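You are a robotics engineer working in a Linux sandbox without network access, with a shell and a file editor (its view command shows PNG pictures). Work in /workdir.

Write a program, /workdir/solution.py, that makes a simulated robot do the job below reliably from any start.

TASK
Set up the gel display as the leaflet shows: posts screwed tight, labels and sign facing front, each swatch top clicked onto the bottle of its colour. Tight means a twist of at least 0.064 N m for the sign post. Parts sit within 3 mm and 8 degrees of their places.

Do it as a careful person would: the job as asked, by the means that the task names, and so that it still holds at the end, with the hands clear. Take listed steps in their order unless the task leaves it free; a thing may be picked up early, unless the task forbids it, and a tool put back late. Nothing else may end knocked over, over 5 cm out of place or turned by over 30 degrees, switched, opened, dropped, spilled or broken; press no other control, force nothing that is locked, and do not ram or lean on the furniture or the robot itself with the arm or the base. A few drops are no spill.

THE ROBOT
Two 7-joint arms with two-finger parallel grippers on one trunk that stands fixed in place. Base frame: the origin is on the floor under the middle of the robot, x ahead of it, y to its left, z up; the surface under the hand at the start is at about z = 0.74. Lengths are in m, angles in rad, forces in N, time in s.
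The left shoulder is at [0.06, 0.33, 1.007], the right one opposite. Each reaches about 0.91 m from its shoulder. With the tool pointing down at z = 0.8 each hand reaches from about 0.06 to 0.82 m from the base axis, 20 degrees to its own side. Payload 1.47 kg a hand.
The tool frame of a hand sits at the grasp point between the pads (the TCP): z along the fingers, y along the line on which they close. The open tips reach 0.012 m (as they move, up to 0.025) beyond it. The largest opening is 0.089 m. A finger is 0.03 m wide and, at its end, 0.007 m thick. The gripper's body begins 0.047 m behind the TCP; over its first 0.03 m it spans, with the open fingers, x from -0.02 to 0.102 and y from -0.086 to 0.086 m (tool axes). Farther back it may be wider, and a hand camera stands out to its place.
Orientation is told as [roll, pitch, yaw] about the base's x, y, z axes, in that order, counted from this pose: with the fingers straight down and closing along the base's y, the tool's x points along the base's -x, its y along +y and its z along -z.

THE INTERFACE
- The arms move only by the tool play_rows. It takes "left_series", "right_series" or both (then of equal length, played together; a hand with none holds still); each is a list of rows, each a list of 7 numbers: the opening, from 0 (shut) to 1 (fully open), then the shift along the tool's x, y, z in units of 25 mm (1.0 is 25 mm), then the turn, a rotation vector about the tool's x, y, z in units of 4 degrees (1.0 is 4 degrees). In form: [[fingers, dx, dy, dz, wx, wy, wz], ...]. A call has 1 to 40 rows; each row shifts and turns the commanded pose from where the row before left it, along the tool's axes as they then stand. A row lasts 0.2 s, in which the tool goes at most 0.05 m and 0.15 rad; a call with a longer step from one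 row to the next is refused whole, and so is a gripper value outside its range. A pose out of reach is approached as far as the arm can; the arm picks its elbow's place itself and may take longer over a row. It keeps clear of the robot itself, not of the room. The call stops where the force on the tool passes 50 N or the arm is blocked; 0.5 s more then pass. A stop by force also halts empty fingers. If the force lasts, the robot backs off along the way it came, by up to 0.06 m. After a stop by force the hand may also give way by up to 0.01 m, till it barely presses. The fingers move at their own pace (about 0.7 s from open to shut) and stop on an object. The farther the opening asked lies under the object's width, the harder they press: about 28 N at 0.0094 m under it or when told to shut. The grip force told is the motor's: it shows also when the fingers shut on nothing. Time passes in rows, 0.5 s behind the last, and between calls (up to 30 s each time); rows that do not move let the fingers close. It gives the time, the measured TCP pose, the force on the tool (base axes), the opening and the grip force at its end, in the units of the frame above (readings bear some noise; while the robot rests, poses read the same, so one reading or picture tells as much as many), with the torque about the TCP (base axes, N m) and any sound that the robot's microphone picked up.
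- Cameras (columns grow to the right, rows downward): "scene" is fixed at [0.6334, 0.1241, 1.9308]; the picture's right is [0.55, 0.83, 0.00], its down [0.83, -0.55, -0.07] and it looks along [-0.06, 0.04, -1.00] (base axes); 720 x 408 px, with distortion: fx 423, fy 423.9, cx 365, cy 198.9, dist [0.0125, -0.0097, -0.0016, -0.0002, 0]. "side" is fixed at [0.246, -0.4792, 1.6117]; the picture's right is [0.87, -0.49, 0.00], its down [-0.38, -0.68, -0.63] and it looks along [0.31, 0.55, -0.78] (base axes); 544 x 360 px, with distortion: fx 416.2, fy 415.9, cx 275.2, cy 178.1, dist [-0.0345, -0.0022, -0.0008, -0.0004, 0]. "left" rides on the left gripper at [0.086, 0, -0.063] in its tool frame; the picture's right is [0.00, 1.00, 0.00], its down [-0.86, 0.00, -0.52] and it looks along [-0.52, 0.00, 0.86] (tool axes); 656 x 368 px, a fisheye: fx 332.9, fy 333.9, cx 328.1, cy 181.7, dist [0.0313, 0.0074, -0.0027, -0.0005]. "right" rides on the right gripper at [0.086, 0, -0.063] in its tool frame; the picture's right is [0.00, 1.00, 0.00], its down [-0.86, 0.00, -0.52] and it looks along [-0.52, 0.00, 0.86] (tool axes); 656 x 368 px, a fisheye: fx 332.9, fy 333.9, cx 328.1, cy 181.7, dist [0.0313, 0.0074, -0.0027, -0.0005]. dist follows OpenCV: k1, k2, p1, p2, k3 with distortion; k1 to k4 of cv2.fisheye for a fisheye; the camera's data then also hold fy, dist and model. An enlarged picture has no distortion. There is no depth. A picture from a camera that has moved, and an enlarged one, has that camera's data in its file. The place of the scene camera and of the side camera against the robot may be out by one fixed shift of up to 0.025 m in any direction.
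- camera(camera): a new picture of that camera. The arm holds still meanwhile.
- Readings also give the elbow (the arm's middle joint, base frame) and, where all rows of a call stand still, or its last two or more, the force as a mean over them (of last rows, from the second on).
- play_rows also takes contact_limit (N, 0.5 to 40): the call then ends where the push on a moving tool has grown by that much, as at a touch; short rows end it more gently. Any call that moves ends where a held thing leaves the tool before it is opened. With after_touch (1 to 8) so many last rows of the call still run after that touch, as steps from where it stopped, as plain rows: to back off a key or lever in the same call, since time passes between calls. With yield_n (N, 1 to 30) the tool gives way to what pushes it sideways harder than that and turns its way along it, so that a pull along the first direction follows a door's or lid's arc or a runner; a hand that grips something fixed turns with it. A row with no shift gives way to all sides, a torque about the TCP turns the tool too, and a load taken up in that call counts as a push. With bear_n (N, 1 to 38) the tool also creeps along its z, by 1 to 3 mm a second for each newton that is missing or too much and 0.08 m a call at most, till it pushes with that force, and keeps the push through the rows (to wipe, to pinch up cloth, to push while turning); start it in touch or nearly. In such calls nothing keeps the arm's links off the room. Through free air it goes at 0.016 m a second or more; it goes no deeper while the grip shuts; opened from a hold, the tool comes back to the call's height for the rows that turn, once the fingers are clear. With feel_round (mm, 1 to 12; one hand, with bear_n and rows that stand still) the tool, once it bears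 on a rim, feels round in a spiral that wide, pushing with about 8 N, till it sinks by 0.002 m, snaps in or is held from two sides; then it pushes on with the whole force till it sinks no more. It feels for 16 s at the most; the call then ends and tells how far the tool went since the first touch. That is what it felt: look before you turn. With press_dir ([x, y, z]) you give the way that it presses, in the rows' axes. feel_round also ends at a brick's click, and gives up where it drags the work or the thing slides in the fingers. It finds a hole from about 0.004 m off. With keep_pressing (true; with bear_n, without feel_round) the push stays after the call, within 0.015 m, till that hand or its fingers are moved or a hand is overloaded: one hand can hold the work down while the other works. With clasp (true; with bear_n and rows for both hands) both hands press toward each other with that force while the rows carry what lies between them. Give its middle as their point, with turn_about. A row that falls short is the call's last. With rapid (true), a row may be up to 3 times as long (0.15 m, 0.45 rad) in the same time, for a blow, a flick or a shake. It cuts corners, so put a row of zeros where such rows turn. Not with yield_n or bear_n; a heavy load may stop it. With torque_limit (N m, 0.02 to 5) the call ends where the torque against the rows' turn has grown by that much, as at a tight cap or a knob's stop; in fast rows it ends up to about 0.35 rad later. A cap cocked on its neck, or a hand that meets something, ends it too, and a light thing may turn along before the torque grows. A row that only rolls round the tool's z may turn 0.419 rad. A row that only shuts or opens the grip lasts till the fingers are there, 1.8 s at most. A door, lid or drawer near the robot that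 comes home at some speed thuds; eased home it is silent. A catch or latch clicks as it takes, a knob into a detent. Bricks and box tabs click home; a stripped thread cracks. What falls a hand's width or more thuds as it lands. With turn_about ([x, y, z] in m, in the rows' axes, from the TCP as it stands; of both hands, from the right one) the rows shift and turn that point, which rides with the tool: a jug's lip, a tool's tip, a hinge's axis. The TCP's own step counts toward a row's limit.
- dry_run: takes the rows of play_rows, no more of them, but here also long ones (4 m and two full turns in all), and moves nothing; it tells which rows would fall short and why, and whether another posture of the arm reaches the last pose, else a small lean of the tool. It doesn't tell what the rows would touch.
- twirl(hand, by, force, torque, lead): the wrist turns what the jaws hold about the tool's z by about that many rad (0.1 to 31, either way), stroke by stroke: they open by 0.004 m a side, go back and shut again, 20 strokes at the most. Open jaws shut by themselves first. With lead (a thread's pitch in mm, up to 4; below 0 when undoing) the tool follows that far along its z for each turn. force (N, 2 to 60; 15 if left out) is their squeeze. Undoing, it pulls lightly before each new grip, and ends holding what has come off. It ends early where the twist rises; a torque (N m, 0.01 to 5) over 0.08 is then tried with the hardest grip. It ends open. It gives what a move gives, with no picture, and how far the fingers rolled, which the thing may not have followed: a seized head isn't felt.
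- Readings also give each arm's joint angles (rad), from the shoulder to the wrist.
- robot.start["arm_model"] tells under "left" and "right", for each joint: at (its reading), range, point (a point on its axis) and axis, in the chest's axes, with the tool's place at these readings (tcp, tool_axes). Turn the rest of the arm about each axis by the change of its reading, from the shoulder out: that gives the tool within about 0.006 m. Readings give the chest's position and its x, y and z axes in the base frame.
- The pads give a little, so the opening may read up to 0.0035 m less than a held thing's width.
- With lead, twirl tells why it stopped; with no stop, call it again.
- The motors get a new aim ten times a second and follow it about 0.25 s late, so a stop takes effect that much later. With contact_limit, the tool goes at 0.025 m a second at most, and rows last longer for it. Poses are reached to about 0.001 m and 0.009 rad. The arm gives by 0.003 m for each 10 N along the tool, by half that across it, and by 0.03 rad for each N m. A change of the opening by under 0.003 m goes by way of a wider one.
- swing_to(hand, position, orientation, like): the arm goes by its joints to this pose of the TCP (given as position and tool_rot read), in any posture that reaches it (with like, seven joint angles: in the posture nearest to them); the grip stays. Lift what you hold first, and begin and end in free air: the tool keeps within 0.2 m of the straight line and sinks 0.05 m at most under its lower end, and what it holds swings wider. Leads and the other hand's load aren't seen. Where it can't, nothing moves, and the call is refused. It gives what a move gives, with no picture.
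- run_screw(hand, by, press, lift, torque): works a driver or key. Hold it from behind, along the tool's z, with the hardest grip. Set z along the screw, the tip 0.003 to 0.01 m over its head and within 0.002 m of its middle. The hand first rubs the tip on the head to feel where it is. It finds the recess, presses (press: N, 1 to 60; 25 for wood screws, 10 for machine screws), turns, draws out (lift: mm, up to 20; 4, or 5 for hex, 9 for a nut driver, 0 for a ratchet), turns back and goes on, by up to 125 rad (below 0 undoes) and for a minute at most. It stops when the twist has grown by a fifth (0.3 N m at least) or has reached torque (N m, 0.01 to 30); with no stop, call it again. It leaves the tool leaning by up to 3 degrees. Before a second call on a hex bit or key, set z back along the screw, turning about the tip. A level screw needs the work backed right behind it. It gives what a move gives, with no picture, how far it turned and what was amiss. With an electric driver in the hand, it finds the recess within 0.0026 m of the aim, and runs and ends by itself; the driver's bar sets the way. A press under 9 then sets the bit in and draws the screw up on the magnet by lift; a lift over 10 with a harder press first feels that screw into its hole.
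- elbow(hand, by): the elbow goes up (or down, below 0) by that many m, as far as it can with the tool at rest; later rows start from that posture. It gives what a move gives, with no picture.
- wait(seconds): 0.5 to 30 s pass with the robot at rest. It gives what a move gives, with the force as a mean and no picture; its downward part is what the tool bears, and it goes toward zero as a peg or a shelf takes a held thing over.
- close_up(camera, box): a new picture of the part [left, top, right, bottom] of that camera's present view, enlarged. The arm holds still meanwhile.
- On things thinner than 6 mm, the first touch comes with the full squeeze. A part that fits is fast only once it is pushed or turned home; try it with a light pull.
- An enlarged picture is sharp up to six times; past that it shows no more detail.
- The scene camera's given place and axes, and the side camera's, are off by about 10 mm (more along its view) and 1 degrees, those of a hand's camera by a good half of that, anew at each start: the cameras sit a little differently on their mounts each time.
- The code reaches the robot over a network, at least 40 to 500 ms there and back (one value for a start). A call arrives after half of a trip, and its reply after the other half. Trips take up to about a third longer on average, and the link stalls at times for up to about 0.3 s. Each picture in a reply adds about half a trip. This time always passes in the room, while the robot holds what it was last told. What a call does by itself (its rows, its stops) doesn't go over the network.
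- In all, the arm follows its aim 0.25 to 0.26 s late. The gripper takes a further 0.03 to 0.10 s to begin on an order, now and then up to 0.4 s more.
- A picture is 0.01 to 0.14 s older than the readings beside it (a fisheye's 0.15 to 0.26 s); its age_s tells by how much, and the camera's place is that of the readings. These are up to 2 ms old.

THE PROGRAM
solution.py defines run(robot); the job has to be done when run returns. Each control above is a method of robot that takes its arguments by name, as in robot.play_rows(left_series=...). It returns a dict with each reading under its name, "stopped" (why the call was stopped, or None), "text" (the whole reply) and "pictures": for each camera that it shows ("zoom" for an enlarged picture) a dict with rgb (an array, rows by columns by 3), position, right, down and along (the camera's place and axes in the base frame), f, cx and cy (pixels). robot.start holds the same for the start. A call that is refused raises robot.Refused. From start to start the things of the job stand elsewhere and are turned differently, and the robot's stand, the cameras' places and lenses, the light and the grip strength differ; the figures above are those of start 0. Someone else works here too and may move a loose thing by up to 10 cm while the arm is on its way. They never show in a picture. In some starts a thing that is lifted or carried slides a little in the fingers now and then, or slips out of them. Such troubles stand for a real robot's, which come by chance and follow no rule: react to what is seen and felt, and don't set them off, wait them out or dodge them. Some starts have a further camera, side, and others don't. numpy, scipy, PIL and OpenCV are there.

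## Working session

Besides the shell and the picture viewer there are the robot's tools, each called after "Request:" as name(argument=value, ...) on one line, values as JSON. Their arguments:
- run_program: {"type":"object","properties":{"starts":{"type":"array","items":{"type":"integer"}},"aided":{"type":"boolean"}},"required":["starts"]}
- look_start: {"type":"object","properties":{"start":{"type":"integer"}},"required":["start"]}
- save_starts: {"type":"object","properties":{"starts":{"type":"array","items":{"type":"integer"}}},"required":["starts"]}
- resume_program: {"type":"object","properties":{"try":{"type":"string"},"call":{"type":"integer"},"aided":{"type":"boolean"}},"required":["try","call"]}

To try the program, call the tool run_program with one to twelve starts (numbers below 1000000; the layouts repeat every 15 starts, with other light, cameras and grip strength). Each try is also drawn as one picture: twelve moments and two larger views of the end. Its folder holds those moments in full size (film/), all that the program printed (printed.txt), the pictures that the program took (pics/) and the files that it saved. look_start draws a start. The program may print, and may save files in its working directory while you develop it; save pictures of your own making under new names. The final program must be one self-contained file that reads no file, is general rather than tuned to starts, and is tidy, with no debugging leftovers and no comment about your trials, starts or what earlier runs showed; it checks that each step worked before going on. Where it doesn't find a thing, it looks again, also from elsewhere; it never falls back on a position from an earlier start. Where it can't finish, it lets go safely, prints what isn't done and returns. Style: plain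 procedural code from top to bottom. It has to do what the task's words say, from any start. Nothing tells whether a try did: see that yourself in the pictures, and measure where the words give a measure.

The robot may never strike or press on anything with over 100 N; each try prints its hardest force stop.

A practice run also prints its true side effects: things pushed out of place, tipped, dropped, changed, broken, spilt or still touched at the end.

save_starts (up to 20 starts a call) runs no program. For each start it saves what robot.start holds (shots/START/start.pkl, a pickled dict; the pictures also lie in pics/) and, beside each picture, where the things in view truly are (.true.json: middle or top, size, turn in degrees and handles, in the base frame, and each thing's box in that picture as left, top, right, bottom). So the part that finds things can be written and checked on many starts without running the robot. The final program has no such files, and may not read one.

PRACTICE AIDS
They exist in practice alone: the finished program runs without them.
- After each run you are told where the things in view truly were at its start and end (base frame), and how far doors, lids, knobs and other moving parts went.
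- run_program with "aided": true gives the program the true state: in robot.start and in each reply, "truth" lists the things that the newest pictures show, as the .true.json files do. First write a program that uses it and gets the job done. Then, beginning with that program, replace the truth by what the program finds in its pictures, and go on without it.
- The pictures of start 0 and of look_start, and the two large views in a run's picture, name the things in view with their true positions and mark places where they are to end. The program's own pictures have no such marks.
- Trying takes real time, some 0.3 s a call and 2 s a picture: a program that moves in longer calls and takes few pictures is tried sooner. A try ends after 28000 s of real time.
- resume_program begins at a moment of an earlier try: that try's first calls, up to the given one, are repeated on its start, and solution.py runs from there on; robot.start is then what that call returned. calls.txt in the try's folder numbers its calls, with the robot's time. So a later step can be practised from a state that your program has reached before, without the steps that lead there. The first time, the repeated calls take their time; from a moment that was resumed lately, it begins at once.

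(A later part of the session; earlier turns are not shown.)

```bash
cd /workdir && cat s4_find.py
```

```text
# ---------------------------------------------------------------- finding the parts

BACK_ROW = ('red', 'orange', 'yellow', 'green')
FRONT_ROW = ('teal', 'blue', 'purple', 'pink')
POSTS = ('first post', 'second post')
STEPS = (*POSTS, 'riser', *(f'{colour} {kind}' for row in (BACK_ROW, FRONT_ROW) for kind in ('bottle', 'top')
                            for colour in row), 'sign')
THINGS = ('leaflet', 'plinth', 'riser', 'holder', 'sign', *POSTS,
          *(f'{colour} {kind}' for kind in ('bottle', 'top') for colour in BACK_ROW + FRONT_ROW))
TABLE_MIDDLE = np.array([0.66, 0.08, TABLE_Z])
LOOKOUTS = ((0.42, 0.12), (0.42, 0.45), (0.75, 0.45), (0.72, 0.12), (0.75, -0.25), (0.42, -0.25))

# The share of its edges that a part shows at the least where it is truly found.
SURE = {'plinth': 0.65, 'riser': 0.75, 'sign': 0.7, 'post': 0.65, 'bottle': 0.6, 'top': 0.65}

SCENE = {'error': np.eye(4), 'tied': False}    # what takes the scene camera's given pose to its true one
FITTED = []                                    # the parts that are in their places
TIGHT = []                                     # the posts that are screwed tight
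RULED_OUT = []                                 # names and places of sightings that a nearer look didn't bear out


def colour_of(name):
    paint = SHAPES[kind_of(name)]['solids'][0]['paint']
    return name.split()[0] if kind_of(name) in ('bottle', 'top') else paint


def table_grey(view):
    """The colour of the table in a picture that shows much of it."""
    rgb = chart([view], TABLE_MIDDLE, 0.4, 0.01)
    rgb = rgb[0]['rgb'][rgb[1]]
    return np.median(rgb[np.ptp(rgb, axis=1) < 0.2 * rgb.max(1)], 0)


def support(position, but):
    """The height of what lies under a place."""
    heights = [TABLE_Z]
    for name in {'holder', 'plinth', 'riser'}.intersection(PARTS) - {but}:
        body = solids_of(name)[0]
        top = body['corners'][:, 2].max()
        if (body['planes'] @ (*position[:2], top - 2 * MM, 1)).max() < 0:
            heights.append(top)
    return max(heights)


def postures(name, position, lying=False):
    """The poses in which a thing may stand at a place, or a small part may lie there."""
    kind = kind_of(name)
    z = TABLE_Z if kind in ('leaflet', 'holder', 'plinth') else support(position, name)
    if lying:
        lean, sides, step = {'bottle': (90, 4, 15), 'top': (113, 4, 15), 'post': (90, 1, 4)}[kind]
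        laid = [resting(kind, pose(turn=(np.radians(lean), 0, 0)) @ spun(side * np.pi / 2)) for side in range(sides)]
        poses = [standing(0, 0, np.radians(yaw), z) @ T for T in laid for yaw in range(0, 360, step)]
    else:
        yaws = {'leaflet': range(-111, -68, 3), 'bottle': range(-135, -45, 15), 'top': (0, 90), 'post': (0,),
                'sign': range(0, 360, 4)}.get(kind, range(0, 180, 4))
        poses = [standing(0, 0, np.radians(yaw), z) for yaw in yaws]
    return [shifted(T, (position - middle_of(kind, T)) * (1, 1, 0)) for T in poses]


def resting(kind, T):
    """A part's pose, moved so that it rests on the origin."""
    return shifted(T, -np.r_[middle_of(kind, T)[:2], lowest(placed(SHAPES[kind]['solids'], T))])


def lies(T):
    return lean_of(T) > 1


def lookalikes(name):
    """The solids of the known things that could be taken for this one, or hide it."""
    alike = [other for other in PARTS if other != name and
             (other in ('leaflet', 'sign') or colour_of(other) == colour_of(name))]
    return [body for other in alike for body in solids_of(other)]


def sightings(views, name):
    """The places on the table that show most of a thing's paint."""
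    cell, radius = 3 * MM, SHAPES[kind_of(name)]['solids'][0]['radius']
    flat, known = chart(views, TABLE_MIDDLE + 0.02 * UP, 0.66, cell)
    table = np.uint8(known & painted(flat['rgb'] / flat['grey'], 'grey'))
    _, regions, sizes, _ = cv2.connectedComponentsWithStats(cv2.morphologyEx(table, cv2.MORPH_OPEN, np.ones((7, 7))))
    table = np.pad(np.uint8(regions == np.argmax(np.r_[0, sizes[1:, cv2.CC_STAT_AREA]])), 40)
    table = cv2.morphologyEx(table, cv2.MORPH_CLOSE, np.ones((61, 61)))[40:-40, 40:-40]
    amount = np.uint8(known & painted(flat['rgb'] / flat['grey'], colour_of(name)))
    for screen in lookalikes(name) + flat['screens']:
        fill(amount, flat, screen['corners'], 0)
    _, patches, sizes, _ = cv2.connectedComponentsWithStats(amount)
    amount[sizes[patches, cv2.CC_STAT_AREA] * cell ** 2 > (4 * radius) ** 2] = 0
    amount = cv2.GaussianBlur(np.float32(amount & table), (0, 0), min(radius / 2.5, 0.04) / cell)
    v, u = np.indices(amount.shape) - len(amount) // 2
    places = TABLE_MIDDLE + np.stack([u, -v, 0 * u], -1) * cell
    amount[(places[..., 0] < 0.2) | (places[..., 0] > 1.1) | (places[..., 1] < -0.52) | (places[..., 1] > 0.66)] = 0
    found = []
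    while len(found) < 5 and amount.max() > 0.01:
        found.append(places[np.unravel_index(amount.argmax(), amount.shape)])
        amount[norm(places - found[-1]) < max(radius, 0.03)] = 0
    return found


def outline_at(views, name, place, reach, lying=False):
    """How a thing best fits its paints near a place: its pose, the area that this explains, and its share."""
    kind, screens = kind_of(name), lookalikes(name)
    if lying:
        screens += [body for other in PARTS if other != name and kind_of(other) in SMALL for body in solids_of(other)]
    for within in (reach, 0.025):
        T, area, share = match(views, kind, colour_of(name), postures(name, place, lying), within, screens)
        place = middle_of(kind, T)
    return T, area, share


def search(views, name):
    """Looks for a thing all over the table. Gives its pose, or None."""
    kind, places = kind_of(name), sightings(views, name)
    reach = max(0.6 * SHAPES[kind]['solids'][0]['radius'], 0.03)
    found = [outline_at(views, name, place, reach) for place in places]
    if kind not in SMALL:
        for k, (T, area, _) in enumerate(found):
            T, share = max((refine(kind, views, turned, 0.01, 0.05, 0.015, surroundings(name))
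                            for turned in ((T, T @ HALF_TURN) if kind == 'plinth' else (T,))), key=lambda fit: fit[1])
            found[k] = T, area * share ** 3, share
    elif not any(share > 0.3 for _, _, share in found):
        found += [outline_at(views, name, place, reach, True) for place in places]
    ruled_out = [place for other, place in RULED_OUT if other == name]
    found = [(area, T) for T, area, share in found if share > (0.1 if kind in SMALL else 0.5)
             and all(norm(place - T[:3, 3]) > 0.01 for place in ruled_out)]
    return max(found, key=lambda fit: fit[0])[1] if found else None


def overview(robot):
    """The scene camera's picture of the table, with both hands out of the way."""
    for hand in HANDS:
        rest(robot, hand)
    size = np.array(robot.start['pictures']['scene']['rgb'].shape[1::-1])
    tiles = [close_up(robot, 'scene', np.r_[size * corner, size * corner + size * 0.53])
             for corner in itertools.product((0, 0.47), repeat=2)]
    view = chart([dict(tile, pose=tile['given']) for tile in tiles], TABLE_MIDDLE, 0.72, 1.3 * MM)[0]
    view.update(given=view['pose'], pose=SCENE['error'] @ view['pose'])
    view['grey'] = table_grey(view)
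    return view


def find_all(view, names):
    for name in names:
        PARTS.pop(name, None)
    for name in names:
        T = search([view], name)
        if T is not None:
            PARTS[name] = T


def tie_scene(view, seen_at):
    """Corrects the scene camera's place, so that the plinth which it saw lies where the hands found it."""
    middle = pose(PARTS['plinth'][:3, 3])
    seen_at = min((seen_at, seen_at @ HALF_TURN), key=lambda T: apart(T, PARTS['plinth'])[1])
    rough = PARTS['plinth'] @ inv(seen_at) @ view['pose'] @ inv(view['given'])

    def error(p):
        return middle @ pose(p[:3], p[3:]) @ inv(middle) @ rough

    p, _ = align(SHAPES['plinth'], [view], lambda p, _: inv(error(p) @ view['given']) @ PARTS['plinth'],
                 (0.01, 0.01, 0.02, 0.005, 0.005, 0.01), 0.008, surroundings('plinth'))
    SCENE['error'] = error(p)
    view['pose'] = SCENE['error'] @ view['given']


def relocate(name, T):
    """Notes a thing's new pose; what is fitted to the plinth goes with it."""
    if name == 'plinth':
        for fitted in FITTED:
            PARTS[fitted] = T @ inv(PARTS['plinth']) @ PARTS[fitted]
    PARTS[name] = T


def nearer_hand(robot, position):
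    """Chooses the hand for a place, and takes the other out of its way."""
    hand = HANDS[int(position[1] < 0)]
    rest(robot, other_hand(hand))
    return hand


def look_at(robot, hand, name, distance, slant, border=0.01, **wishes):
    travel(robot, hand, viewpoint(hand, box_of(name), distance, slant, but=[name], **wishes))
    return look(robot, hand, box_of(name), border)


def calibrate(robot, hand):
    """Finds how the hand's camera sits on its mount, and the plinth's pose, from five sides."""
    rest(robot, other_hand(hand))
    views = [look_at(robot, hand, 'plinth', distance, slant, 0.02, roll=roll) for roll, distance, slant in
             ((-2.2, 0.25, 0.55), (-1.1, 0.32, 0.85), (0, 0.25, 0.3), (1.1, 0.22, 0.85), (2.2, 0.3, 0.55))]

    def fit(T):
        return T, *align(SHAPES['plinth'], views,
                         lambda p, view: inv(view['pose'] @ pose(p[:3], p[3:6])) @ T @ standing(*p[6:], 0),
                         (0.006, 0.006, 0.012, 0.012, 0.012, 0.012, 0.02, 0.02, 0.1), 0.02, surroundings('plinth'))

    T, p, share = max(map(fit, (PARTS['plinth'], PARTS['plinth'] @ HALF_TURN)), key=lambda found: found[2])
    if share < 0.8:
        raise Setback(f'the {hand} camera could not be set on the plinth')
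    ARMS[hand]['error'] = ARMS[hand]['error'] @ pose(p[:3], p[3:6])
    ARMS[hand]['grey'] = np.median([table_grey(view) for view in views], 0)
    relocate('plinth', T @ standing(*p[6:], 0))


def sight_plinth(robot, hand):
    """Measures the plinth anew after it was touched."""
    view = look_at(robot, hand, 'plinth', 0.3, 0.5, 0.02)
    T, share = refine('plinth', [view], PARTS['plinth'], 5 * MM, 0.03, 0.01, surroundings('plinth'))
    if share < SURE['plinth']:
        raise Setback('the plinth has moved')
    relocate('plinth', T)


def seek(robot, names, last_seen):
    """Looks with the hands for what the scene camera didn't find: where it was last, then all over the table."""
    spots = [last_seen[name][:3, 3] for name in names if name in last_seen and name not in PARTS]
    for spot in spots + [np.array((x, y, TABLE_Z)) for x, y in LOOKOUTS]:
        missing = [name for name in names if name not in PARTS]
        if not missing:
            return
        hand = nearer_hand(robot, spot)
        square = oblong(130, 130, 0) + (*spot[:2], TABLE_Z)
        travel(robot, hand, viewpoint(hand, square, 0.4, 0.35, but=PARTS))
        view = look(robot, hand, square, 0.15)
        find_all(dict(view, grey=table_grey(view)), missing)


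def get_bearings(robot):
    """Finds all things, and brings the three cameras to agree."""
    scene = overview(robot)
    find_all(scene, ('leaflet', 'plinth'))
    seek(robot, ['plinth'], {})
    if 'plinth' not in PARTS:
        raise Setback('the plinth was not seen')
    seen_at = PARTS['plinth']
    view = look_at(robot, 'left', 'plinth', 0.36, 0.4, 0.06)
    find_all(dict(view, grey=table_grey(view)), ['plinth'])
    if 'plinth' not in PARTS:
        raise Setback('the plinth was not seen from near by')
    tie_scene(scene, seen_at)
    find_all(scene, THINGS)
    seen_at = PARTS['plinth']
    for hand in HANDS:
        calibrate(robot, hand)
    tie_scene(scene, seen_at)
    find_all(scene, [name for name in THINGS if name != 'plinth'])
    SCENE['tied'] = True
    seek(robot, STEPS, {})


def label_side(views, T, screens):
    """A bottle's pose turned so that its front is the face on which writing shows, or None."""
    patch = np.array([[(x, -15.4, z) for x in np.linspace(-8.5, 8.5, 35)] for z in np.linspace(15, 30, 31)]) * MM
    best = (0.05, None)
    for view, quarter in itertools.product(views, range(4)):
        turned, eye = T @ spun(quarter * np.pi / 2), view['pose'][:3, 3]
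        points = apply(turned, patch)
        facing = unit(points.mean((0, 1)) - eye) @ turned[:3, 1]
        if facing > 0.25 and hidden(eye, points.reshape(-1, 3), screens + view['screens']).mean() < 0.2:
            rgb = sample(cv2.GaussianBlur(view['rgb'], (0, 0), 1), project(view, points)) / view['grey']
            light = rgb.mean(2)
            writing = np.mean(abs(light - cv2.GaussianBlur(light, (0, 0), 3))) / light.mean()
            if writing > best[0] and np.mean(np.ptp(rgb, axis=2) < 0.25 * rgb.max(2)) > 0.7:
                best = (writing, turned)
    return best[1]


def nail_side(views, T, screens):
    """A top's pose turned so that its nail fits the pictures, or None where that is in doubt."""
    fits = [refine('top', views, T @ spun(turn), MM, 0.3, 2 * MM, screens) for turn in np.arange(10) * np.pi / 5]
    best, share = max(fits, key=lambda fit: fit[1])
    rival = max(other for turned, other in fits if apart(turned, best)[1] > 0.3)
    return best if len(views) > 1 and share > rival + 0.06 else None


def lying_side(kind, views, T, screens):
    """A lying part's pose, rolled or turned end for end so that it fits the pictures; None from one picture."""
    middle = pose(middle_of(kind, T))
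    starts = [T, middle @ HALF_TURN @ inv(middle) @ T] if kind == 'post' else [T @ spun(k * np.pi / 2) for k in range(4)]
    fits = [refine(kind, views, start, 3 * MM, 0.15, 6 * MM, screens) for start in starts]
    return max(fits, key=lambda fit: fit[1])[0] if len(views) > 1 else None


def first_sight(view, name):
    """A part's rough pose in a picture of the place where it was seen, or None where its paint doesn't show."""
    kind, T = kind_of(name), PARTS[name]
    if kind in SMALL:
        fits = [outline_at([view], name, middle_of(kind, T), 0.025, lying) for lying in (False, True)]
    else:
        fits = [match([view], kind, colour_of(name), [T], 0.025, lookalikes(name))]
    T, area, _ = max(fits, key=lambda fit: fit[1])
    return T if area > 0 else None


def inspect(robot, hand, name):
    """Measures a loose part from near by, from as many sides as it takes."""
    kind, screens, seen_at = kind_of(name), surroundings(name), PARTS[name][:3, 3]
    distance, slant = {'bottle': (0.17, 0.7), 'top': (0.16, 0.85), 'post': (0.26, 0.9)}.get(kind, (0.27, 0.7))
    front = yaw_of(PARTS[name]) - np.pi / 2 if kind in ('bottle', 'sign') else -2.2 * SIDE[hand]
    views = []
    for turn in np.arange(4) * np.pi / 2 * SIDE[hand]:
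        view = look_at(robot, hand, name, distance, 0.35 if lies(PARTS[name]) else slant,
                       0.01 if views else 0.025, bearing=front + turn)
        T = PARTS[name] if views else first_sight(view, name)
        if T is None:
            break
        spin = 0.2 if lies(T) or kind == 'bottle' else 0 if kind in SMALL else 0.03
        away = unit((T - view['pose'])[:3, 3] * (1, 1, 0))
        T, share = max((refine(kind, views + [view], shifted(T, k * away), 3 * MM, spin, 4 * MM, screens)
                        for k in ((0, -7 * MM, 7 * MM) if kind == 'post' else (0,))), key=lambda fit: fit[1])
        if share < (0.4 if kind == 'top' else SURE[kind]):
            continue
        views.append(view)
        PARTS[name] = T
        if lies(T):
            T = lying_side(kind, views, T, screens)
        elif kind in ('bottle', 'top'):
            T = (label_side if kind == 'bottle' else nail_side)(views, T, screens)
        if T is not None:
            PARTS[name] = refine(kind, views, T, MM, spin, 1.5 * MM, screens)[0]
            return
    if len(views) < 2:
        RULED_OUT.append((name, seen_at))
        raise Setback(f'the {name} is not where it was seen')
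    raise Setback(f'the front of the {name} was not made out')


# ---------------------------------------------------------------- checking the display


def base_of(name):
    """The part that carries this one."""
    colour = colour_of(name)
    return f'{colour} bottle' if kind_of(name) == 'top' else 'riser' if colour in BACK_ROW else 'plinth'


def goal_of(name):
    """A part's place on the display, as the leaflet shows it."""
    kind, colour, P = kind_of(name), colour_of(name), PARTS['plinth']
    if kind == 'top':
        x, y, z = apply(PARTS[base_of(name)], (0, 0, 0.062))
        return standing(x, y, yaw_of(P), z)
    if colour in BACK_ROW:
        x, y = apply(PARTS['riser'], (SLOTS_X[BACK_ROW.index(colour)] * MM, 0, 0))[:2]
        return standing(x, y, yaw_of(P), TABLE_Z + 0.056)
    if kind == 'bottle':
        return P @ pose(np.array([SLOTS_X[FRONT_ROW.index(colour)], FRONT_Y, 14]) * MM)
    if kind == 'post':
        return P @ pose(np.array([*STUDS[POSTS.index(name)], 22 if name in TIGHT else 25]) * MM)
    return P @ pose(np.array((0, BACK_Y, 22) if kind == 'riser' else (0, STUDS[0][1], 172)) * MM)


def goals_of(name):
    """A part's place, in each of the turns that look alike."""
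    count = {'post': 8, 'riser': 2}.get(kind_of(name), 1)
    return [goal_of(name) @ spun(2 * np.pi * k / count) for k in range(count)]


def off_goal(name, T):
    """How far a pose is from a part's place: sideways, in height and in angle."""
    off = (T - goal_of(name))[:3, 3]
    turned = lean_of(T) if kind_of(name) == 'post' else min(apart(T, goal)[1] for goal in goals_of(name))
    return norm(off[:2]), off[2], turned


def at_place(name):
    """Whether a part stands at its place, however well."""
    return name in PARTS and norm((PARTS[name] - goal_of(name))[:3, 3]) < 0.011 and not lies(PARTS[name])


def sits_well(name, turn=0.12):
    aside, high, turned = off_goal(name, PARTS[name])
    return aside < 4 * MM and high < 3 * MM and turned < turn


def see_at_place(robot, hand, name, views, least):
    """Looks for a part at its place: in these pictures, then in a new one from the front. Tells whether it is there."""
    kind = kind_of(name)
    spin = {'post': 0, 'bottle': 0.05, 'top': 0.05}.get(kind, 0.01)
    PARTS[name] = goal_of(name)
    for again in (True, False):
        for height in (0, 5 * MM):
            T, share = refine(kind, views, shifted(goal_of(name), height * UP), 1.5 * MM, spin, 4 * MM,
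                              surroundings(name), 1.5 * MM if len(views) > 1 else 0)
            if share > least:
                PARTS[name] = T
                return True
        if again:
            views = [look_at(robot, hand, name, 0.22, 0.7, bearing=yaw_of(PARTS['plinth']) - np.pi / 2)]
    del PARTS[name]
    return False


def audit(robot):
    """Looks over the display from the front, and strikes off what doesn't sit well. Gives the parts that stand on it."""
    front = yaw_of(PARTS['plinth']) - np.pi / 2
    hand = nearer_hand(robot, apply(PARTS['plinth'], (0, -0.3, 0)))
    coming = [name for name in STEPS if name not in FITTED][:1]
    box = np.vstack([box_of('plinth'), *(box_of(name, goal_of(name)) for name in FITTED + coming)])
    views = []
    for turn in (-0.5, 0.5):
        travel(robot, hand, viewpoint(hand, box, 0.36, 0.85, front + turn, but=PARTS))
        views.append(look(robot, hand, box))
    T, share = refine('plinth', views, PARTS['plinth'], 5 * MM, 0.03, 0.01, surroundings('plinth'))
    if share < SURE['plinth']:
        raise Setback('the plinth has moved')
    relocate('plinth', T)
    there = []
    for name in sorted(FITTED + coming, key=STEPS.index):
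        last_seen = PARTS.get(name)
        if base_of(name) in ('plinth', *there) and see_at_place(robot, hand, name, views, 0.75):
            there.append(name)
        elif last_seen is not None:
            PARTS[name] = last_seen
    FITTED[:] = [name for name in FITTED if name in there and sits_well(name)]
    TIGHT[:] = [name for name in TIGHT if name in FITTED]
    return there


def survey(robot):
    """Finds anew the plinth, what stands on it and what is still loose."""
    scene, last_seen = overview(robot), dict(PARTS)
    T, share = refine('plinth', [scene], PARTS['plinth'], 0.01, 0.1, 0.03, surroundings('plinth'))
    if share < SURE['plinth']:
        T = search([scene], 'plinth')
    if T is None:
        raise Setback('the plinth was not seen')
    relocate('plinth', T)
    there = audit(robot)
    loose = [name for name in STEPS if name not in there]
    find_all(scene, loose)
    seek(robot, loose, last_seen)
    if not all(name in PARTS for name in loose):
        RULED_OUT.clear()
        find_all(scene, [name for name in loose if name not in PARTS])
```

```bash
cd /workdir && head -c 29000 s5_job.py
```

```text
# ---------------------------------------------------------------- choosing grips

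FINGER_TIP = 0.025
FINGER_HALF = 0.0155
WIDTH = {'bottle': 0.018, 'top': 0.024, 'post': 0.014}


def grip(width, spare, low, spin, tilt, skew=0.0, shift=9 * MM, at=(0, 0)):
    """A way to hold a part: the tool's pose in the part's frame, with the openings before and after.

    The pads reach down to the height low. The tool is spun about the part's upright axis, tilted
    about the line on which it closes, and skewed across it; a skewed part comes round to the pads.
    """
    corner = -np.clip(tilt / 0.4, -1, 1) * shift
    pinch = standing(*at, spin, low + (FINGER_HALF - abs(corner)) * np.sin(abs(tilt))) @ pose(turn=(0, np.pi, 0))
    tool = pose(turn=(0, tilt, 0)) @ pose((-corner, 0, -FINGER_TIP))
    middle = pose((0, 0, -0.012))
    return {'pose': pinch @ middle @ pose(turn=(skew, 0, 0)) @ inv(middle) @ tool, 'held': inv(pinch @ tool), 'width': width,
            'opening': width + spare, 'tilt': abs(tilt), 'cost': abs(tilt) + 1.5 * abs(skew) + 10 * norm(at)}


@functools.cache
def grips(kind):
    """The ways to hold a part that stands."""
    tilts, halves = np.radians([0, 10, -10, 20, -20, 30, -30, 40, -40, 50, -50]), (0, np.pi)
    if kind == 'sign':
        return [grip(0.014, 0.025 + 0.06 * abs(skew), 0.028, spin, tilt, skew)
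                for spin, tilt, skew in itertools.product(halves, tilts[:5], np.radians(np.arange(-40, 41, 5)))]
    if kind == 'riser':
        by_sides = [grip(0.048, 0.018 + 0.05 * abs(skew), 0.012, spin, tilt, skew, 0, (x, 0))
                    for spin, tilt, skew, x in itertools.product(halves, tilts, np.radians([0, 8, -8]),
                                                                 (0, 0.035, -0.035, 0.07, -0.07, 0.105, -0.105))
                    if abs(tilt) > 0.4 or not x]
        by_pockets = [grip(0.031, 0.013, 0.0355, spin + np.pi / 2, side * tilt, 0, FINGER_HALF - 3 * MM, (x, 0))
                      for spin, side, tilt, x in itertools.product(halves, (1, -1), np.radians(np.arange(30, 61, 5)),
                                                                   (0, 0.062, -0.062))]
        return by_sides + by_pockets
    low = {'bottle': 0.045, 'top': 0.002, 'post': 0.108}[kind]
    return [grip(WIDTH[kind], 0.016, low, spin, tilt) for spin, tilt in itertools.product(np.arange(24) * np.pi / 12, tilts)]


def lying_grips(name, slants):
    """Ways to hold a small part that lies, with the tool leaning toward its head by these angles (degrees)."""
    kind, T = kind_of(name), PARTS[name]
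    heading, floor = np.arctan2(T[1, 2], T[0, 2]), lowest(solids_of(name))
    low = {'bottle': 0.043, 'top': -0.008, 'post': 0.1}[kind]
    ways = []
    for slant, turn in itertools.product(np.radians(slants), (0, np.pi)):
        corner = standing(*T[:2, 3], heading, floor + 2.5 * MM) @ pose((low + 2 * FINGER_HALF * np.cos(slant), 0, 0))
        tool = corner @ pose(turn=(0, np.pi + slant, 0)) @ pose((FINGER_HALF, 0, -FINGER_TIP)) @ spun(turn)
        ways.append({'pose': inv(T) @ tool, 'held': inv(tool) @ T, 'width': WIDTH[kind], 'opening': WIDTH[kind] + 0.016,
                     'cost': abs(slant - np.radians(slants[0]))})
    return ways


def standoff(name, T):
    """The pose, back along the tool, at which the fingers are just clear of a part that they would hold at T."""
    if kind_of(name) not in SMALL:
        return T @ pose((0, 0, -0.05))
    corners = apply(inv(T), box_of(name, np.eye(4)))
    return T @ pose((0, 0, min(corners[:, 2].min() - FINGER_TIP, -0.02) - 0.008))


def room(hand, name, way, T, around):
    """How much room the open hand has round a part at the pose T; below zero where it can't take it there."""
    tool, back = T @ way['pose'], T @ standoff(name, way['pose'])
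    if tool[2, 2] > -0.3 or not all(reachable(hand, P) for P in (tool, back, shifted(tool, 0.025 * UP))):
        return -1.0
    least = 0.012
    for P in (tool, shifted(tool, (back - tool)[:3, 3] / 2), back):
        solids = hand_solids(P, way['opening'])
        least = min(gap(solids, around, least), least if lowest(solids) > TABLE_Z + 2 * MM else -1.0)
        if least < 0:
            break
    return least


def usable(hand, name, ways, T, *but):
    """Those of the grips that fit round a part at the pose T, each with a cost, the cheapest first."""
    around = [body for body in obstacles(hand, name, *but) if norm(body['middle'] - T[:3, 3]) < body['radius'] + 0.35]
    found = []
    for way in ways:
        clear = room(hand, name, way, T, around)
        if clear > 3 * MM:
            roll = abs(roll_of(hand, T @ way['pose']))
            blind = hidden((T @ way['pose'] @ MOUNT)[:3, 3], (box_of(name, T) + T[:3, 3]) / 2 + 0.01 * UP, around, 2 * MM).mean()
            found.append((way['cost'] + 50 * (0.012 - clear) + max(0, roll - 2.2) + 0.02 * roll + 0.3 * blind, way))
    return sorted(found, key=lambda pair: pair[0])


def settled(way):
    """A grip as it is once the part has come round to the pads."""
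    return dict(way, pose=inv(way['held']))


def free_places(hand, name, posture, keep_clear=()):
    """Poses on the open table where a part can wait in a posture, those handy for this hand first."""
    around = surroundings(name) + list(keep_clear)
    spots = sorted(itertools.product(np.arange(0.34, 0.66, 0.03), np.arange(-0.38, 0.48, 0.03)),
                   key=lambda spot: norm(np.subtract(spot, (0.42, 0.28 * SIDE[hand]))))
    for (x, y), yaw in itertools.product(spots, np.arange(12) * np.pi / 6):
        T = standing(x, y, yaw) @ posture
        corners = box_of(name, T)
        if (corners[:, 0].min() > 0.3 and -0.42 < corners[:, 1].min() and corners[:, 1].max() < 0.53
                and gap(placed(SHAPES[kind_of(name)]['solids'], T), around, 0.045) >= 0.045):
            yield T


def way_station(hand, name, ways, posture, onward=(), keep_clear=()):
    """One of these grips and a free place to which it takes a part, where one of the onward grips fits; or None."""
    for T in itertools.islice(free_places(hand, name, posture, keep_clear), 240 if ways else 0):
        if not onward or usable(hand, name, onward, T):
            for way in ways[:12]:
                if usable(hand, name, [settled(way)], T):
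                    return way, T, False


def plan_lying(hand, name, keep_clear):
    """A grip and a free place to stand a lying part up, or else to lay it where that can be done."""
    kind, T = kind_of(name), PARTS[name]
    slanted, steep = lying_grips(name, (45, 35, 55)), lying_grips(name, (0, 15, 30))
    upturned = resting(kind, pose(turn=unit(np.cross(T[:3, 2], UP)) * np.pi / 2) @ T)
    if kind == 'top':    # it is let go leaning, a little over the table, and rights itself
        upturned = shifted(upturned, 6 * MM * UP)
    for ways, posture, onward in ((slanted, upturned, ()), (steep, resting(kind, T), slanted)):
        found = way_station(hand, name, [way for _, way in usable(hand, name, ways, T)], posture, onward, keep_clear)
        if found:
            return found


def plan(hand, name, goals, keep_clear=()):
    """A grip that takes a part to one of its goals or, failing that, to a place from which another grip does.

    Gives the grip, the pose to which it takes the part, and whether that is a goal; or None.
    """
    kind = kind_of(name)
    if lies(PARTS[name]):
        return plan_lying(hand, name, keep_clear)
    steepest = {'post': 0.8, 'sign': 0.4}.get(kind, 0.2)
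    here = usable(hand, name, grips(kind), PARTS[name])
    direct = [(cost + more, way, goal) for cost, way in [pair for pair in here if pair[1]['tilt'] < steepest][:40]
              for goal in goals for more, _ in usable(hand, name, [settled(way)], goal)]
    if direct:
        return *min(direct, key=lambda option: option[0])[1:], True
    upright = [way for way in grips(kind) if way['cost'] == 0]
    onward = [way for goal in goals[:2] for _, way in usable(hand, name, upright, goal)[:8]]
    if onward or not goals:
        return way_station(hand, name, [way for _, way in here], np.eye(4), onward, keep_clear)


def choose(robot, hand, name, goals, keep_clear=()):
    """Plans with this hand or else with the other. Gives the hand and its plan, or None."""
    for hand in (hand, other_hand(hand)):
        rest(robot, other_hand(hand))
        found = plan(hand, name, goals, keep_clear)
        if found:
            return hand, *found


def grip_in_place(robot, name):
    """A hand and an upright grip for a part that stands at its place."""
    upright = [way for way in grips(kind_of(name)) if way['cost'] < 0.2]
    for hand in sorted(HANDS, key=lambda hand: apart(ARMS[hand]['pose'], PARTS[name])[0]):
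        rest(robot, other_hand(hand))
        ways = usable(hand, name, [way for way in upright if kind_of(name) != 'post' or not way['tilt']], PARTS[name])
        if ways:
            return hand, ways[0][1]
    raise Setback(f'no grip was found for the {name} at its place')


# ---------------------------------------------------------------- picking and placing


def close_on(robot, hand, name, way):
    """Comes up to a part, looks once more, and shuts the fingers on it."""
    kind, arm = kind_of(name), ARMS[hand]
    back = standoff(name, way['pose'])
    open_to(robot, hand, way['opening'])
    travel(robot, hand, PARTS[name] @ back)
    view = look(robot, hand, near(box_of(name), arm['pose'][:3, 3]))
    spin = 0 if kind in SMALL else 0.01
    T, share = refine(kind, [view], PARTS[name], 1.5 * MM, spin, 3 * MM, surroundings(name))
    if share < SURE[kind] or apart(T, PARTS[name])[0] > 5 * MM:
        raise Setback(f'the {name} has moved')
    relocate(name, T)
    rows = rows_between(arm['pose'], T @ back, 0.005) + rows_between(T @ back, T @ way['pose'], 0.005)
    if play(robot, hand, rows + still(2), contact_limit=5)['stopped']:
        line(robot, hand, T @ back)
        raise Setback(f'the fingers met something at the {name}')
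    open_to(robot, hand, 0)


def near(points, centre, reach=0.09):
    """The points, each drawn in to within reach of the centre."""
    return centre + (points - centre) * np.minimum(1, reach / norm((points - centre)[:, :2]))[:, None] ** (1, 1, 0)


def take_hold(robot, hand, name, way):
    arm = ARMS[hand]
    close_on(robot, hand, name, way)
    short = (inv(arm['pose']) @ PARTS.pop(name) @ way['pose'])[:3, 3]
    arm['load'] = {'name': name, 'pose': shifted(way['held'], short * (1, 0, 1)), 'way': settled(way)}


def pick_up(robot, hand, name, way):
    take_hold(robot, hand, name, way)
    line(robot, hand, shifted(ARMS[hand]['pose'], 0.025 * UP), 0.005)
    open_to(robot, hand, 0)
    check_hold(hand)
    if kind_of(name) not in SMALL:
        measure_load(robot, hand, [hand])


def check_hold(hand):
    arm = ARMS[hand]
    if abs(arm['width'] - arm['load']['way']['width']) > 5 * MM:
        raise Setback(f"the {arm['load']['name']} is not rightly in the {hand} hand")


def carried(hand):
    """The pose of what a hand holds."""
    return ARMS[hand]['pose'] @ ARMS[hand]['load']['pose']


def tool_for(hand, T):
    """The tool's pose that brings what it holds to the pose T."""
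    return T @ inv(ARMS[hand]['load']['pose'])


def fit_load(robot, hand, eyes, border=0.01):
    """Finds how a part lies in the hand, by these hands' cameras. Gives that pose, its share of edges and the pictures."""
    arm, load = ARMS[hand], ARMS[hand]['load']
    kind, box = kind_of(load['name']), box_of(load['name'], carried(hand))
    views = [look(robot, eye, near(box, arm['pose'][:3, 3]) if eye == hand else box, border) for eye in eyes]
    pads, down = pose((0, 0, 0.015)), unit(-UP @ arm['pose'][:3, :3] * (1, 0, 1))
    spread = (3 * MM, 0.3 * MM, 2 * MM if len(eyes) > 1 or kind == 'riser' else 1e-6, 0.004, 0.03)
    best = (None, 0.0)
    for slid, swung in itertools.product((0, 0.01, 0.02), (0, 0.12, -0.12, 0.25, -0.25)):
        def held(p):
            shift = (slid + p[0]) * down + (0, p[1], 0) + p[2] * np.cross((0, 1, 0), down)
            return pads @ pose(shift, (p[3], swung + p[4], 0)) @ inv(pads) @ load['pose']

        p, share = align(SHAPES[kind], views, lambda p, view: inv(view['pose']) @ arm['pose'] @ held(p),
                         spread, 6 * MM, surroundings())
        if best[0] is None or share > best[1] + 0.05:
            best = held(p), share
        if share > 0.83:
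            break
    return *best, views


def measure_load(robot, hand, eyes, border=0.01):
    """Checks that the part is still held, and notes where it has slid to. Gives the pictures."""
    load = ARMS[hand]['load']
    check_hold(hand)
    held, share, views = fit_load(robot, hand, eyes, border)
    if share < SURE[kind_of(load['name'])]:
        raise Setback(f"the {load['name']} has slid in the {hand} hand")
    shift, turn = apart(held, load['pose'])
    if len(eyes) > 1 or shift > 2.2 * MM or turn > 0.08:
        load['pose'] = held
    return views


def lower(robot, hand, goal, force=3.0):
    """Brings the load over its goal and down till it touches."""
    above = shifted(goal, UP * (carried(hand) - goal)[2, 3])
    line(robot, hand, tool_for(hand, above))
    rows = rows_between(ARMS[hand]['pose'], tool_for(hand, shifted(goal, -4 * MM * UP)), 2 * MM)
    reply = play(robot, hand, rows + still(1), contact_limit=force)
    check_hold(hand)
    return reply


def press(robot, hand, force, **options):
    """Pushes the load straight down."""
    way = (-UP @ ARMS[hand]['pose'][:3, :3]).tolist()
    return play(robot, hand, still(6), bear_n=force, press_dir=way, **options)


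def raise_load(robot, hand, by):
    """Lifts the load gently. Tells whether it came free."""
    rows = rows_between(ARMS[hand]['pose'], shifted(ARMS[hand]['pose'], by * UP), 3 * MM)
    return not play(robot, hand, rows + still(2), contact_limit=6)['stopped']


def let_go(robot, hand):
    """Opens the fingers and draws them back."""
    arm, load = ARMS[hand], ARMS[hand]['load']
    PARTS[load['name']] = carried(hand)
    arm['load'] = None
    open_to(robot, hand, load['way']['opening'])
    line(robot, hand, PARTS[load['name']] @ standoff(load['name'], inv(load['pose'])), 0.008)


def set_down(robot, hand, T, height=0.015):
    """Puts the load on the table, feeling its way down from this height."""
    load = ARMS[hand]['load']
    travel(robot, hand, tool_for(hand, shifted(T, height * UP)))
    try:
        measure_load(robot, hand, [hand])
    except Setback:
        check_hold(hand)
    lower(robot, hand, T, 2.0)
    open_to(robot, hand, ARMS[hand]['width'] + 4 * MM)
    let_go(robot, hand)
    if not lies(T):
        PARTS[load['name']] = standing(*PARTS[load['name']][:2, 3], yaw_of(T))


def move_aside(robot, name, keep_clear):
    hand = nearer_hand(robot, PARTS[name][:3, 3])
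    inspect(robot, hand, name)
    found = choose(robot, hand, name, [], keep_clear)
    if not found:
        raise Setback(f'no grip was found to move the {name} aside')
    hand, way, place, _ = found
    pick_up(robot, hand, name, way)
    set_down(robot, hand, place)


def make_room(robot, name):
    """Moves away the loose bottle or top that stands nearest to a part."""
    loose = [other for other in PARTS if kind_of(other) in ('bottle', 'top') and other not in (name, *FITTED)]
    gaps = {other: gap(solids_of(other), solids_of(name), 0.1) for other in loose}
    if not gaps or min(gaps.values()) >= 0.1:
        raise Setback(f'no grip was found for the {name}')
    move_aside(robot, min(gaps, key=gaps.get), placed([rod(None, 70, -50, 100)], pose(PARTS[name][:3, 3])))


# ---------------------------------------------------------------- bringing the plinth within reach

PLINTH_GYRATION = 0.085


def flat_points(points):
    points = np.asarray(points)
    return points[..., 0] + 1j * points[..., 1]


def strain(middle, way):
    """By how much a plinth lies out of the upright reach of either hand, or too near; places are complex numbers."""
    ends = middle[..., None] + way[..., None] * flat_points([*STUDS, (-93, FRONT_Y), (93, FRONT_Y)]) * MM
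    corners = middle[..., None] + way[..., None] * flat_points(oblong(140, 76, 0))
    far = np.max([abs(ends - flat_points(SHOULDER[hand])).max(-1) for hand in HANDS], 0)
    return np.maximum(far - 0.665, 0.285 - corners.real.min(-1))


def plan_pull():
    """A peg and a path along which to pull it, with the plinth's poses on the way and the small parts in it."""
    P = PARTS['plinth']
    options = list(itertools.product(flat_points(PEGS) * MM, np.arange(0.33, 0.62, 0.015), np.arange(-0.15, 0.16, 0.015),
                                     (-0.6, -0.3, 0, 0.3, 0.6)))
    peg, x, y, bend = np.array(options).T
    way = np.full(len(peg), np.exp(1j * yaw_of(P)))
    start = flat_points(P[:3, 3]) + way * peg
    k = np.linspace(0, 1, 25)[:, None]
    path = start + (x + 1j * y - start) * (k + 1j * bend * k * (1 - k))
    ways = [way]
    for step in np.diff(path, axis=0):
        ways.append(ways[-1] * np.exp(1j * (np.conj(ways[-1] * peg) * step).imag / (PLINTH_GYRATION ** 2 + abs(peg) ** 2)))
    ways = np.array(ways)
    middles = path - ways * peg
    cost = abs(np.diff(path, axis=0)).sum(0) + 20 * np.maximum(0, strain(middles[-1], ways[-1]) + 0.015)
    in_way = {}
    for name in PARTS.keys() - {'plinth'}:
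        corners = flat_points(box_of(name)[::2][[0, 1, 3, 2, 0]])
        small = kind_of(name) in ('bottle', 'top')
        outline = corners[:4].mean(keepdims=True) if small else np.linspace(corners[:-1], corners[1:], 9).ravel()
        local = (outline[:, None, None] - middles) / ways
        clear = np.hypot(np.maximum(abs(local.real) - 0.14, 0), np.maximum(abs(local.imag) - 0.076, 0)).min(0)
        touches = (clear < np.minimum(clear[0] - 3 * MM, 0.04 if small else 0.02)).any(0)
        if small:
            in_way[name] = touches | (clear[-1] < 0.03)
        cost = cost + (0.15 * in_way[name] if small else 10 * touches)
    best = cost.argmin()
    poses = [standing(m.real, m.imag, np.angle(w)) for m, w in zip(middles[:, best], ways[:, best])]
    return (peg[best].real, peg[best].imag, 0), poses, sorted(name for name in in_way if in_way[name][best])


def pull(robot, peg, poses):
    """Pinches a peg and draws the plinth along."""
    points = [apply(T, peg) for T in poses]
    hand = nearer_hand(robot, points[0])
    arm, around, options = ARMS[hand], obstacles(hand, 'plinth'), []
    for spin, tilt in itertools.product(np.arange(24) * np.pi / 12, (0, 0.2, -0.2)):
        way = grip(0.0095, 0.02, 0.0245, spin, tilt, at=peg[:2])
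        tools = [shifted(poses[0] @ way['pose'], point - points[0]) for point in points[::4]]
        if all(reachable(hand, T) and reachable(hand, T @ pose((0, 0, -0.05))) for T in tools):
            clear = min(gap(hand_solids(T, way['opening']), around) for T in tools)
            creep = abs(unit(points[-1] - points[0]) @ tools[0][:3, 0])
            options.append((abs(tilt) + 0.1 * abs(roll_of(hand, tools[3])) + 0.3 * creep - 30 * clear, clear, way))
    if not options or min(options, key=lambda option: option[0])[1] < 5 * MM:
        raise Setback('no grip was found for the plinth')
    way = min(options, key=lambda option: option[0])[2]
    close_on(robot, hand, 'plinth', way)
    try:
        if abs(arm['width'] - way['width']) > 5 * MM:
            raise Setback('the peg was missed')
        tools = [shifted(arm['pose'], point - points[0]) for point in points]
        move(robot, hand, [row for A, B in zip(tools, tools[1:]) for row in rows_between(A, B, 0.008)])
        relocate('plinth', poses[-1])
    finally:
        open_to(robot, hand, way['opening'])
        line(robot, hand, arm['pose'] @ pose((0, 0, -0.05)))


def bring_plinth(robot):
    """Step 1: stands the plinth where both hands reach all of it."""
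    for _ in range(4):
        P = PARTS['plinth']
        if strain(flat_points(P[:3, 3]), np.exp(1j * yaw_of(P))) < (0.01 if FITTED else 0):
            return
        peg, poses, in_way = plan_pull()
        for name in in_way:
            move_aside(robot, name, [body for T in poses[::2] for body in placed(SHAPES['plinth']['solids'][:1], T)])
        pull(robot, peg, poses)
        survey(robot)
    raise Setback('the plinth is not within reach')


# ---------------------------------------------------------------- the job

DEPTH = {'post': 0.010, 'riser': 0.012, 'bottle': 0.008, 'top': 0.010, 'sign': 0.009}


def call_watcher(robot, hand):
    """Brings the other hand's camera to see the load from the side. Gives the hands that see it."""
    watcher, tool = other_hand(hand), ARMS[hand]['pose']
    side = tool[:2, 1] * np.sign(tool[:2, 1] @ (SHOULDER[watcher] - tool[:3, 3])[:2])
    box = box_of(ARMS[hand]['load']['name'], carried(hand))
    travel(robot, watcher, viewpoint(watcher, box, 0.28, 1.0, np.arctan2(side[1], side[0])))
    return [hand, watcher]


def seat(robot, hand, name, spin):
    """Takes the load to its place and works it home. Spin is the turn about its axis that it may keep."""
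    kind, base, arm = kind_of(name), base_of(name), ARMS[hand]
    eyes = [hand]
    for tries in range(3):
        travel(robot, hand, tool_for(hand, shifted(goal_of(name) @ spin, (DEPTH[kind] + 0.012) * UP)))
        if len(eyes) == 1 and (tries or kind in ('post', 'sign')):
            eyes = call_watcher(robot, hand)
        views = measure_load(robot, hand, eyes, 0.035)
        screens = surroundings(base) + placed(SHAPES[kind]['solids'], carried(hand))
        T, share = refine(kind_of(base), views, PARTS[base], 1.5 * MM, 0.005, 3 * MM, screens)
        if share < SURE[kind_of(base)]:
            raise Setback(f'the {base} has moved')
        relocate(base, T)
        replies = [lower(robot, hand, goal_of(name) @ spin)]
        for options in ({}, {'feel_round': 3}):
            if off_goal(name, carried(hand))[1] > 2.5 * MM:
                replies.append(press(robot, hand, 8, **options))
        replies.append(press(robot, hand, 10))
        clicked = any(reply.get('heard') for reply in replies)
        if kind == 'top' and not clicked:
            clicked = press(robot, hand, 18).get('heard')
        press(robot, hand, 1)
        if kind == 'top' and clicked:
            return
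        held, share, _ = fit_load(robot, hand, eyes[-1:])
        aside, high, _ = off_goal(name, arm['pose'] @ held if share > SURE[kind] else carried(hand))
        if aside < 4.5 * MM and high < 4 * MM:
            return
        if not raise_load(robot, hand, DEPTH[kind] + 0.012 - high):
            press(robot, hand, 10)
            press(robot, hand, 1)
            return
    raise Setback(f'the {name} would not go home')


def fetch(robot, name):
    """Brings a loose part to its place and lets it go there. Gives the hand that did it."""
    for _ in range(6):
        if name not in PARTS:
            raise Setback(f'the {name} was not seen')
        hand = nearer_hand(robot, PARTS[name][:3, 3])
        inspect(robot, hand, name)
        found = choose(robot, hand, name, goals_of(name))
        if not found:
            make_room(robot, name)
            continue
        hand, way, place, final = found
        pick_up(robot, hand, name, way)
        if final:
            seat(robot, hand, name, inv(goal_of(name)) @ place)
            let_go(robot, hand)
            rest(robot, other_hand(hand))
            return hand
        set_down(robot, hand, place)
    raise Setback(f'the {name} could not be brought to its place')


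def adjust(robot, name):
    """Turns a part that stands at its place to the front, and presses it home. Gives the hand that did it."""
    hand, way = grip_in_place(robot, name)
    take_hold(robot, hand, name, way)
    check_hold(hand)
    if kind_of(name) in ('bottle', 'top'):
        T = carried(hand)
        line(robot, hand, tool_for(hand, T @ spun(wrap(yaw_of(goal_of(name)) - yaw_of(T)))))
    press(robot, hand, 12)
    press(robot, hand, 1)
    let_go(robot, hand)
    return hand


def install(robot, name):
    """Fits a part, and checks by sight that it sits well."""
    kind = kind_of(name)
    hand = adjust(robot, name) if at_place(name) else fetch(robot, name)
    for again, turn in ((True, 0.07 if kind == 'bottle' else 0.1), (True, 0.1), (False, 0.12)):
        view = look(robot, hand, near(box_of(name), ARMS[hand]['pose'][:3, 3], 0.13))
        if not see_at_place(robot, hand, name, [view], SURE[kind]):
            break
        if sits_well(name, turn):
            FITTED.append(name)
            return
        if not again or kind not in ('bottle', 'top'):
            break
        hand = adjust(robot, name)
    raise Setback(f'the {name} does not sit well in its place')


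def tighten(robot, name):
    """Screws a post that stands on its stud tight."""
    hand, way = grip_in_place(robot, name)
    close_on(robot, hand, name, way)
    tight = any('rose to the torque' in note(robot.twirl(hand=hand, by=25, force=20, torque=0.1, lead=1.0))['text']
                for _ in range(3))
    open_to(robot, hand, way['opening'])
    line(robot, hand, shifted(ARMS[hand]['pose'], 0.06 * UP), 0.008)
    if not tight:
        raise Setback(f'the {name} did not get tight')
    TIGHT.append(name)
    PARTS[name] = goal_of(name)
    sight_plinth(robot, hand)


def free_hand(robot, hand):
    """Puts what a hand still holds on the table."""
    arm = ARMS[hand]
    note(robot.wait(seconds=0.5))
    if arm['width'] < 5 * MM:
        arm['load'] = None
    if not arm['load']:
        return
    rest(robot, other_hand(hand))
    name = arm['load']['name']
    if not raise_load(robot, hand, 0.015):
        press(robot, hand, 2)
        return let_go(robot, hand)
    for posture in (np.eye(4), shifted(resting(kind_of(name), carried(hand)), 6 * MM * UP)):
        found = way_station(hand, name, [arm['load']['way']], posture)
        if found:
            return set_down(robot, hand, found[1], 0.08)
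    raise Setback(f'no place was found to put down the {name}')


def open_steps():
    return [name for name in STEPS if name not in FITTED or name in POSTS and name not in TIGHT]


def work(robot):
    """Does the steps that are still open, in the leaflet's order."""
    if 'riser' not in FITTED:
        bring_plinth(robot)
    for name in open_steps():
        if name not in FITTED:
            install(robot, name)
        if name in POSTS:
            tighten(robot, name)
    audit(robot)
    if open_steps():
        raise Setback('the last look shows that not all sits well')


def attempt(step, *arguments):
    """Runs a step, and tells whether it went through. No trouble may keep the robot from letting go safely."""
    try:
        step(*arguments)
        return True
    except Exception as trouble:
        print('Setback:', str(trouble)[:90])
        return False


def carry_on(robot):
    for hand in HANDS:
        free_hand(robot, hand)
    (survey if SCENE['tied'] else get_bearings)(robot)
    work(robot)


def run(robot):
    for hand in HANDS:
        ARMS[hand] = {'opening': 1.0, 'drift': np.eye(4), 'error': np.eye(4), 'grey': np.ones(3), 'load': None}
    note(robot.start)
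    for hand in HANDS:
        attempt(swing, robot, hand, rest_pose(hand))
    setbacks = []
    while setbacks.count(len(open_steps())) < 5 and not attempt(carry_on, robot):
        setbacks.append(len(open_steps()))
    for step, hand in itertools.product((free_hand, rest), HANDS):
        attempt(step, robot, hand)
    print('Not done: ' + ', '.join(open_steps()) if open_steps() else 'The display is set up.')
```

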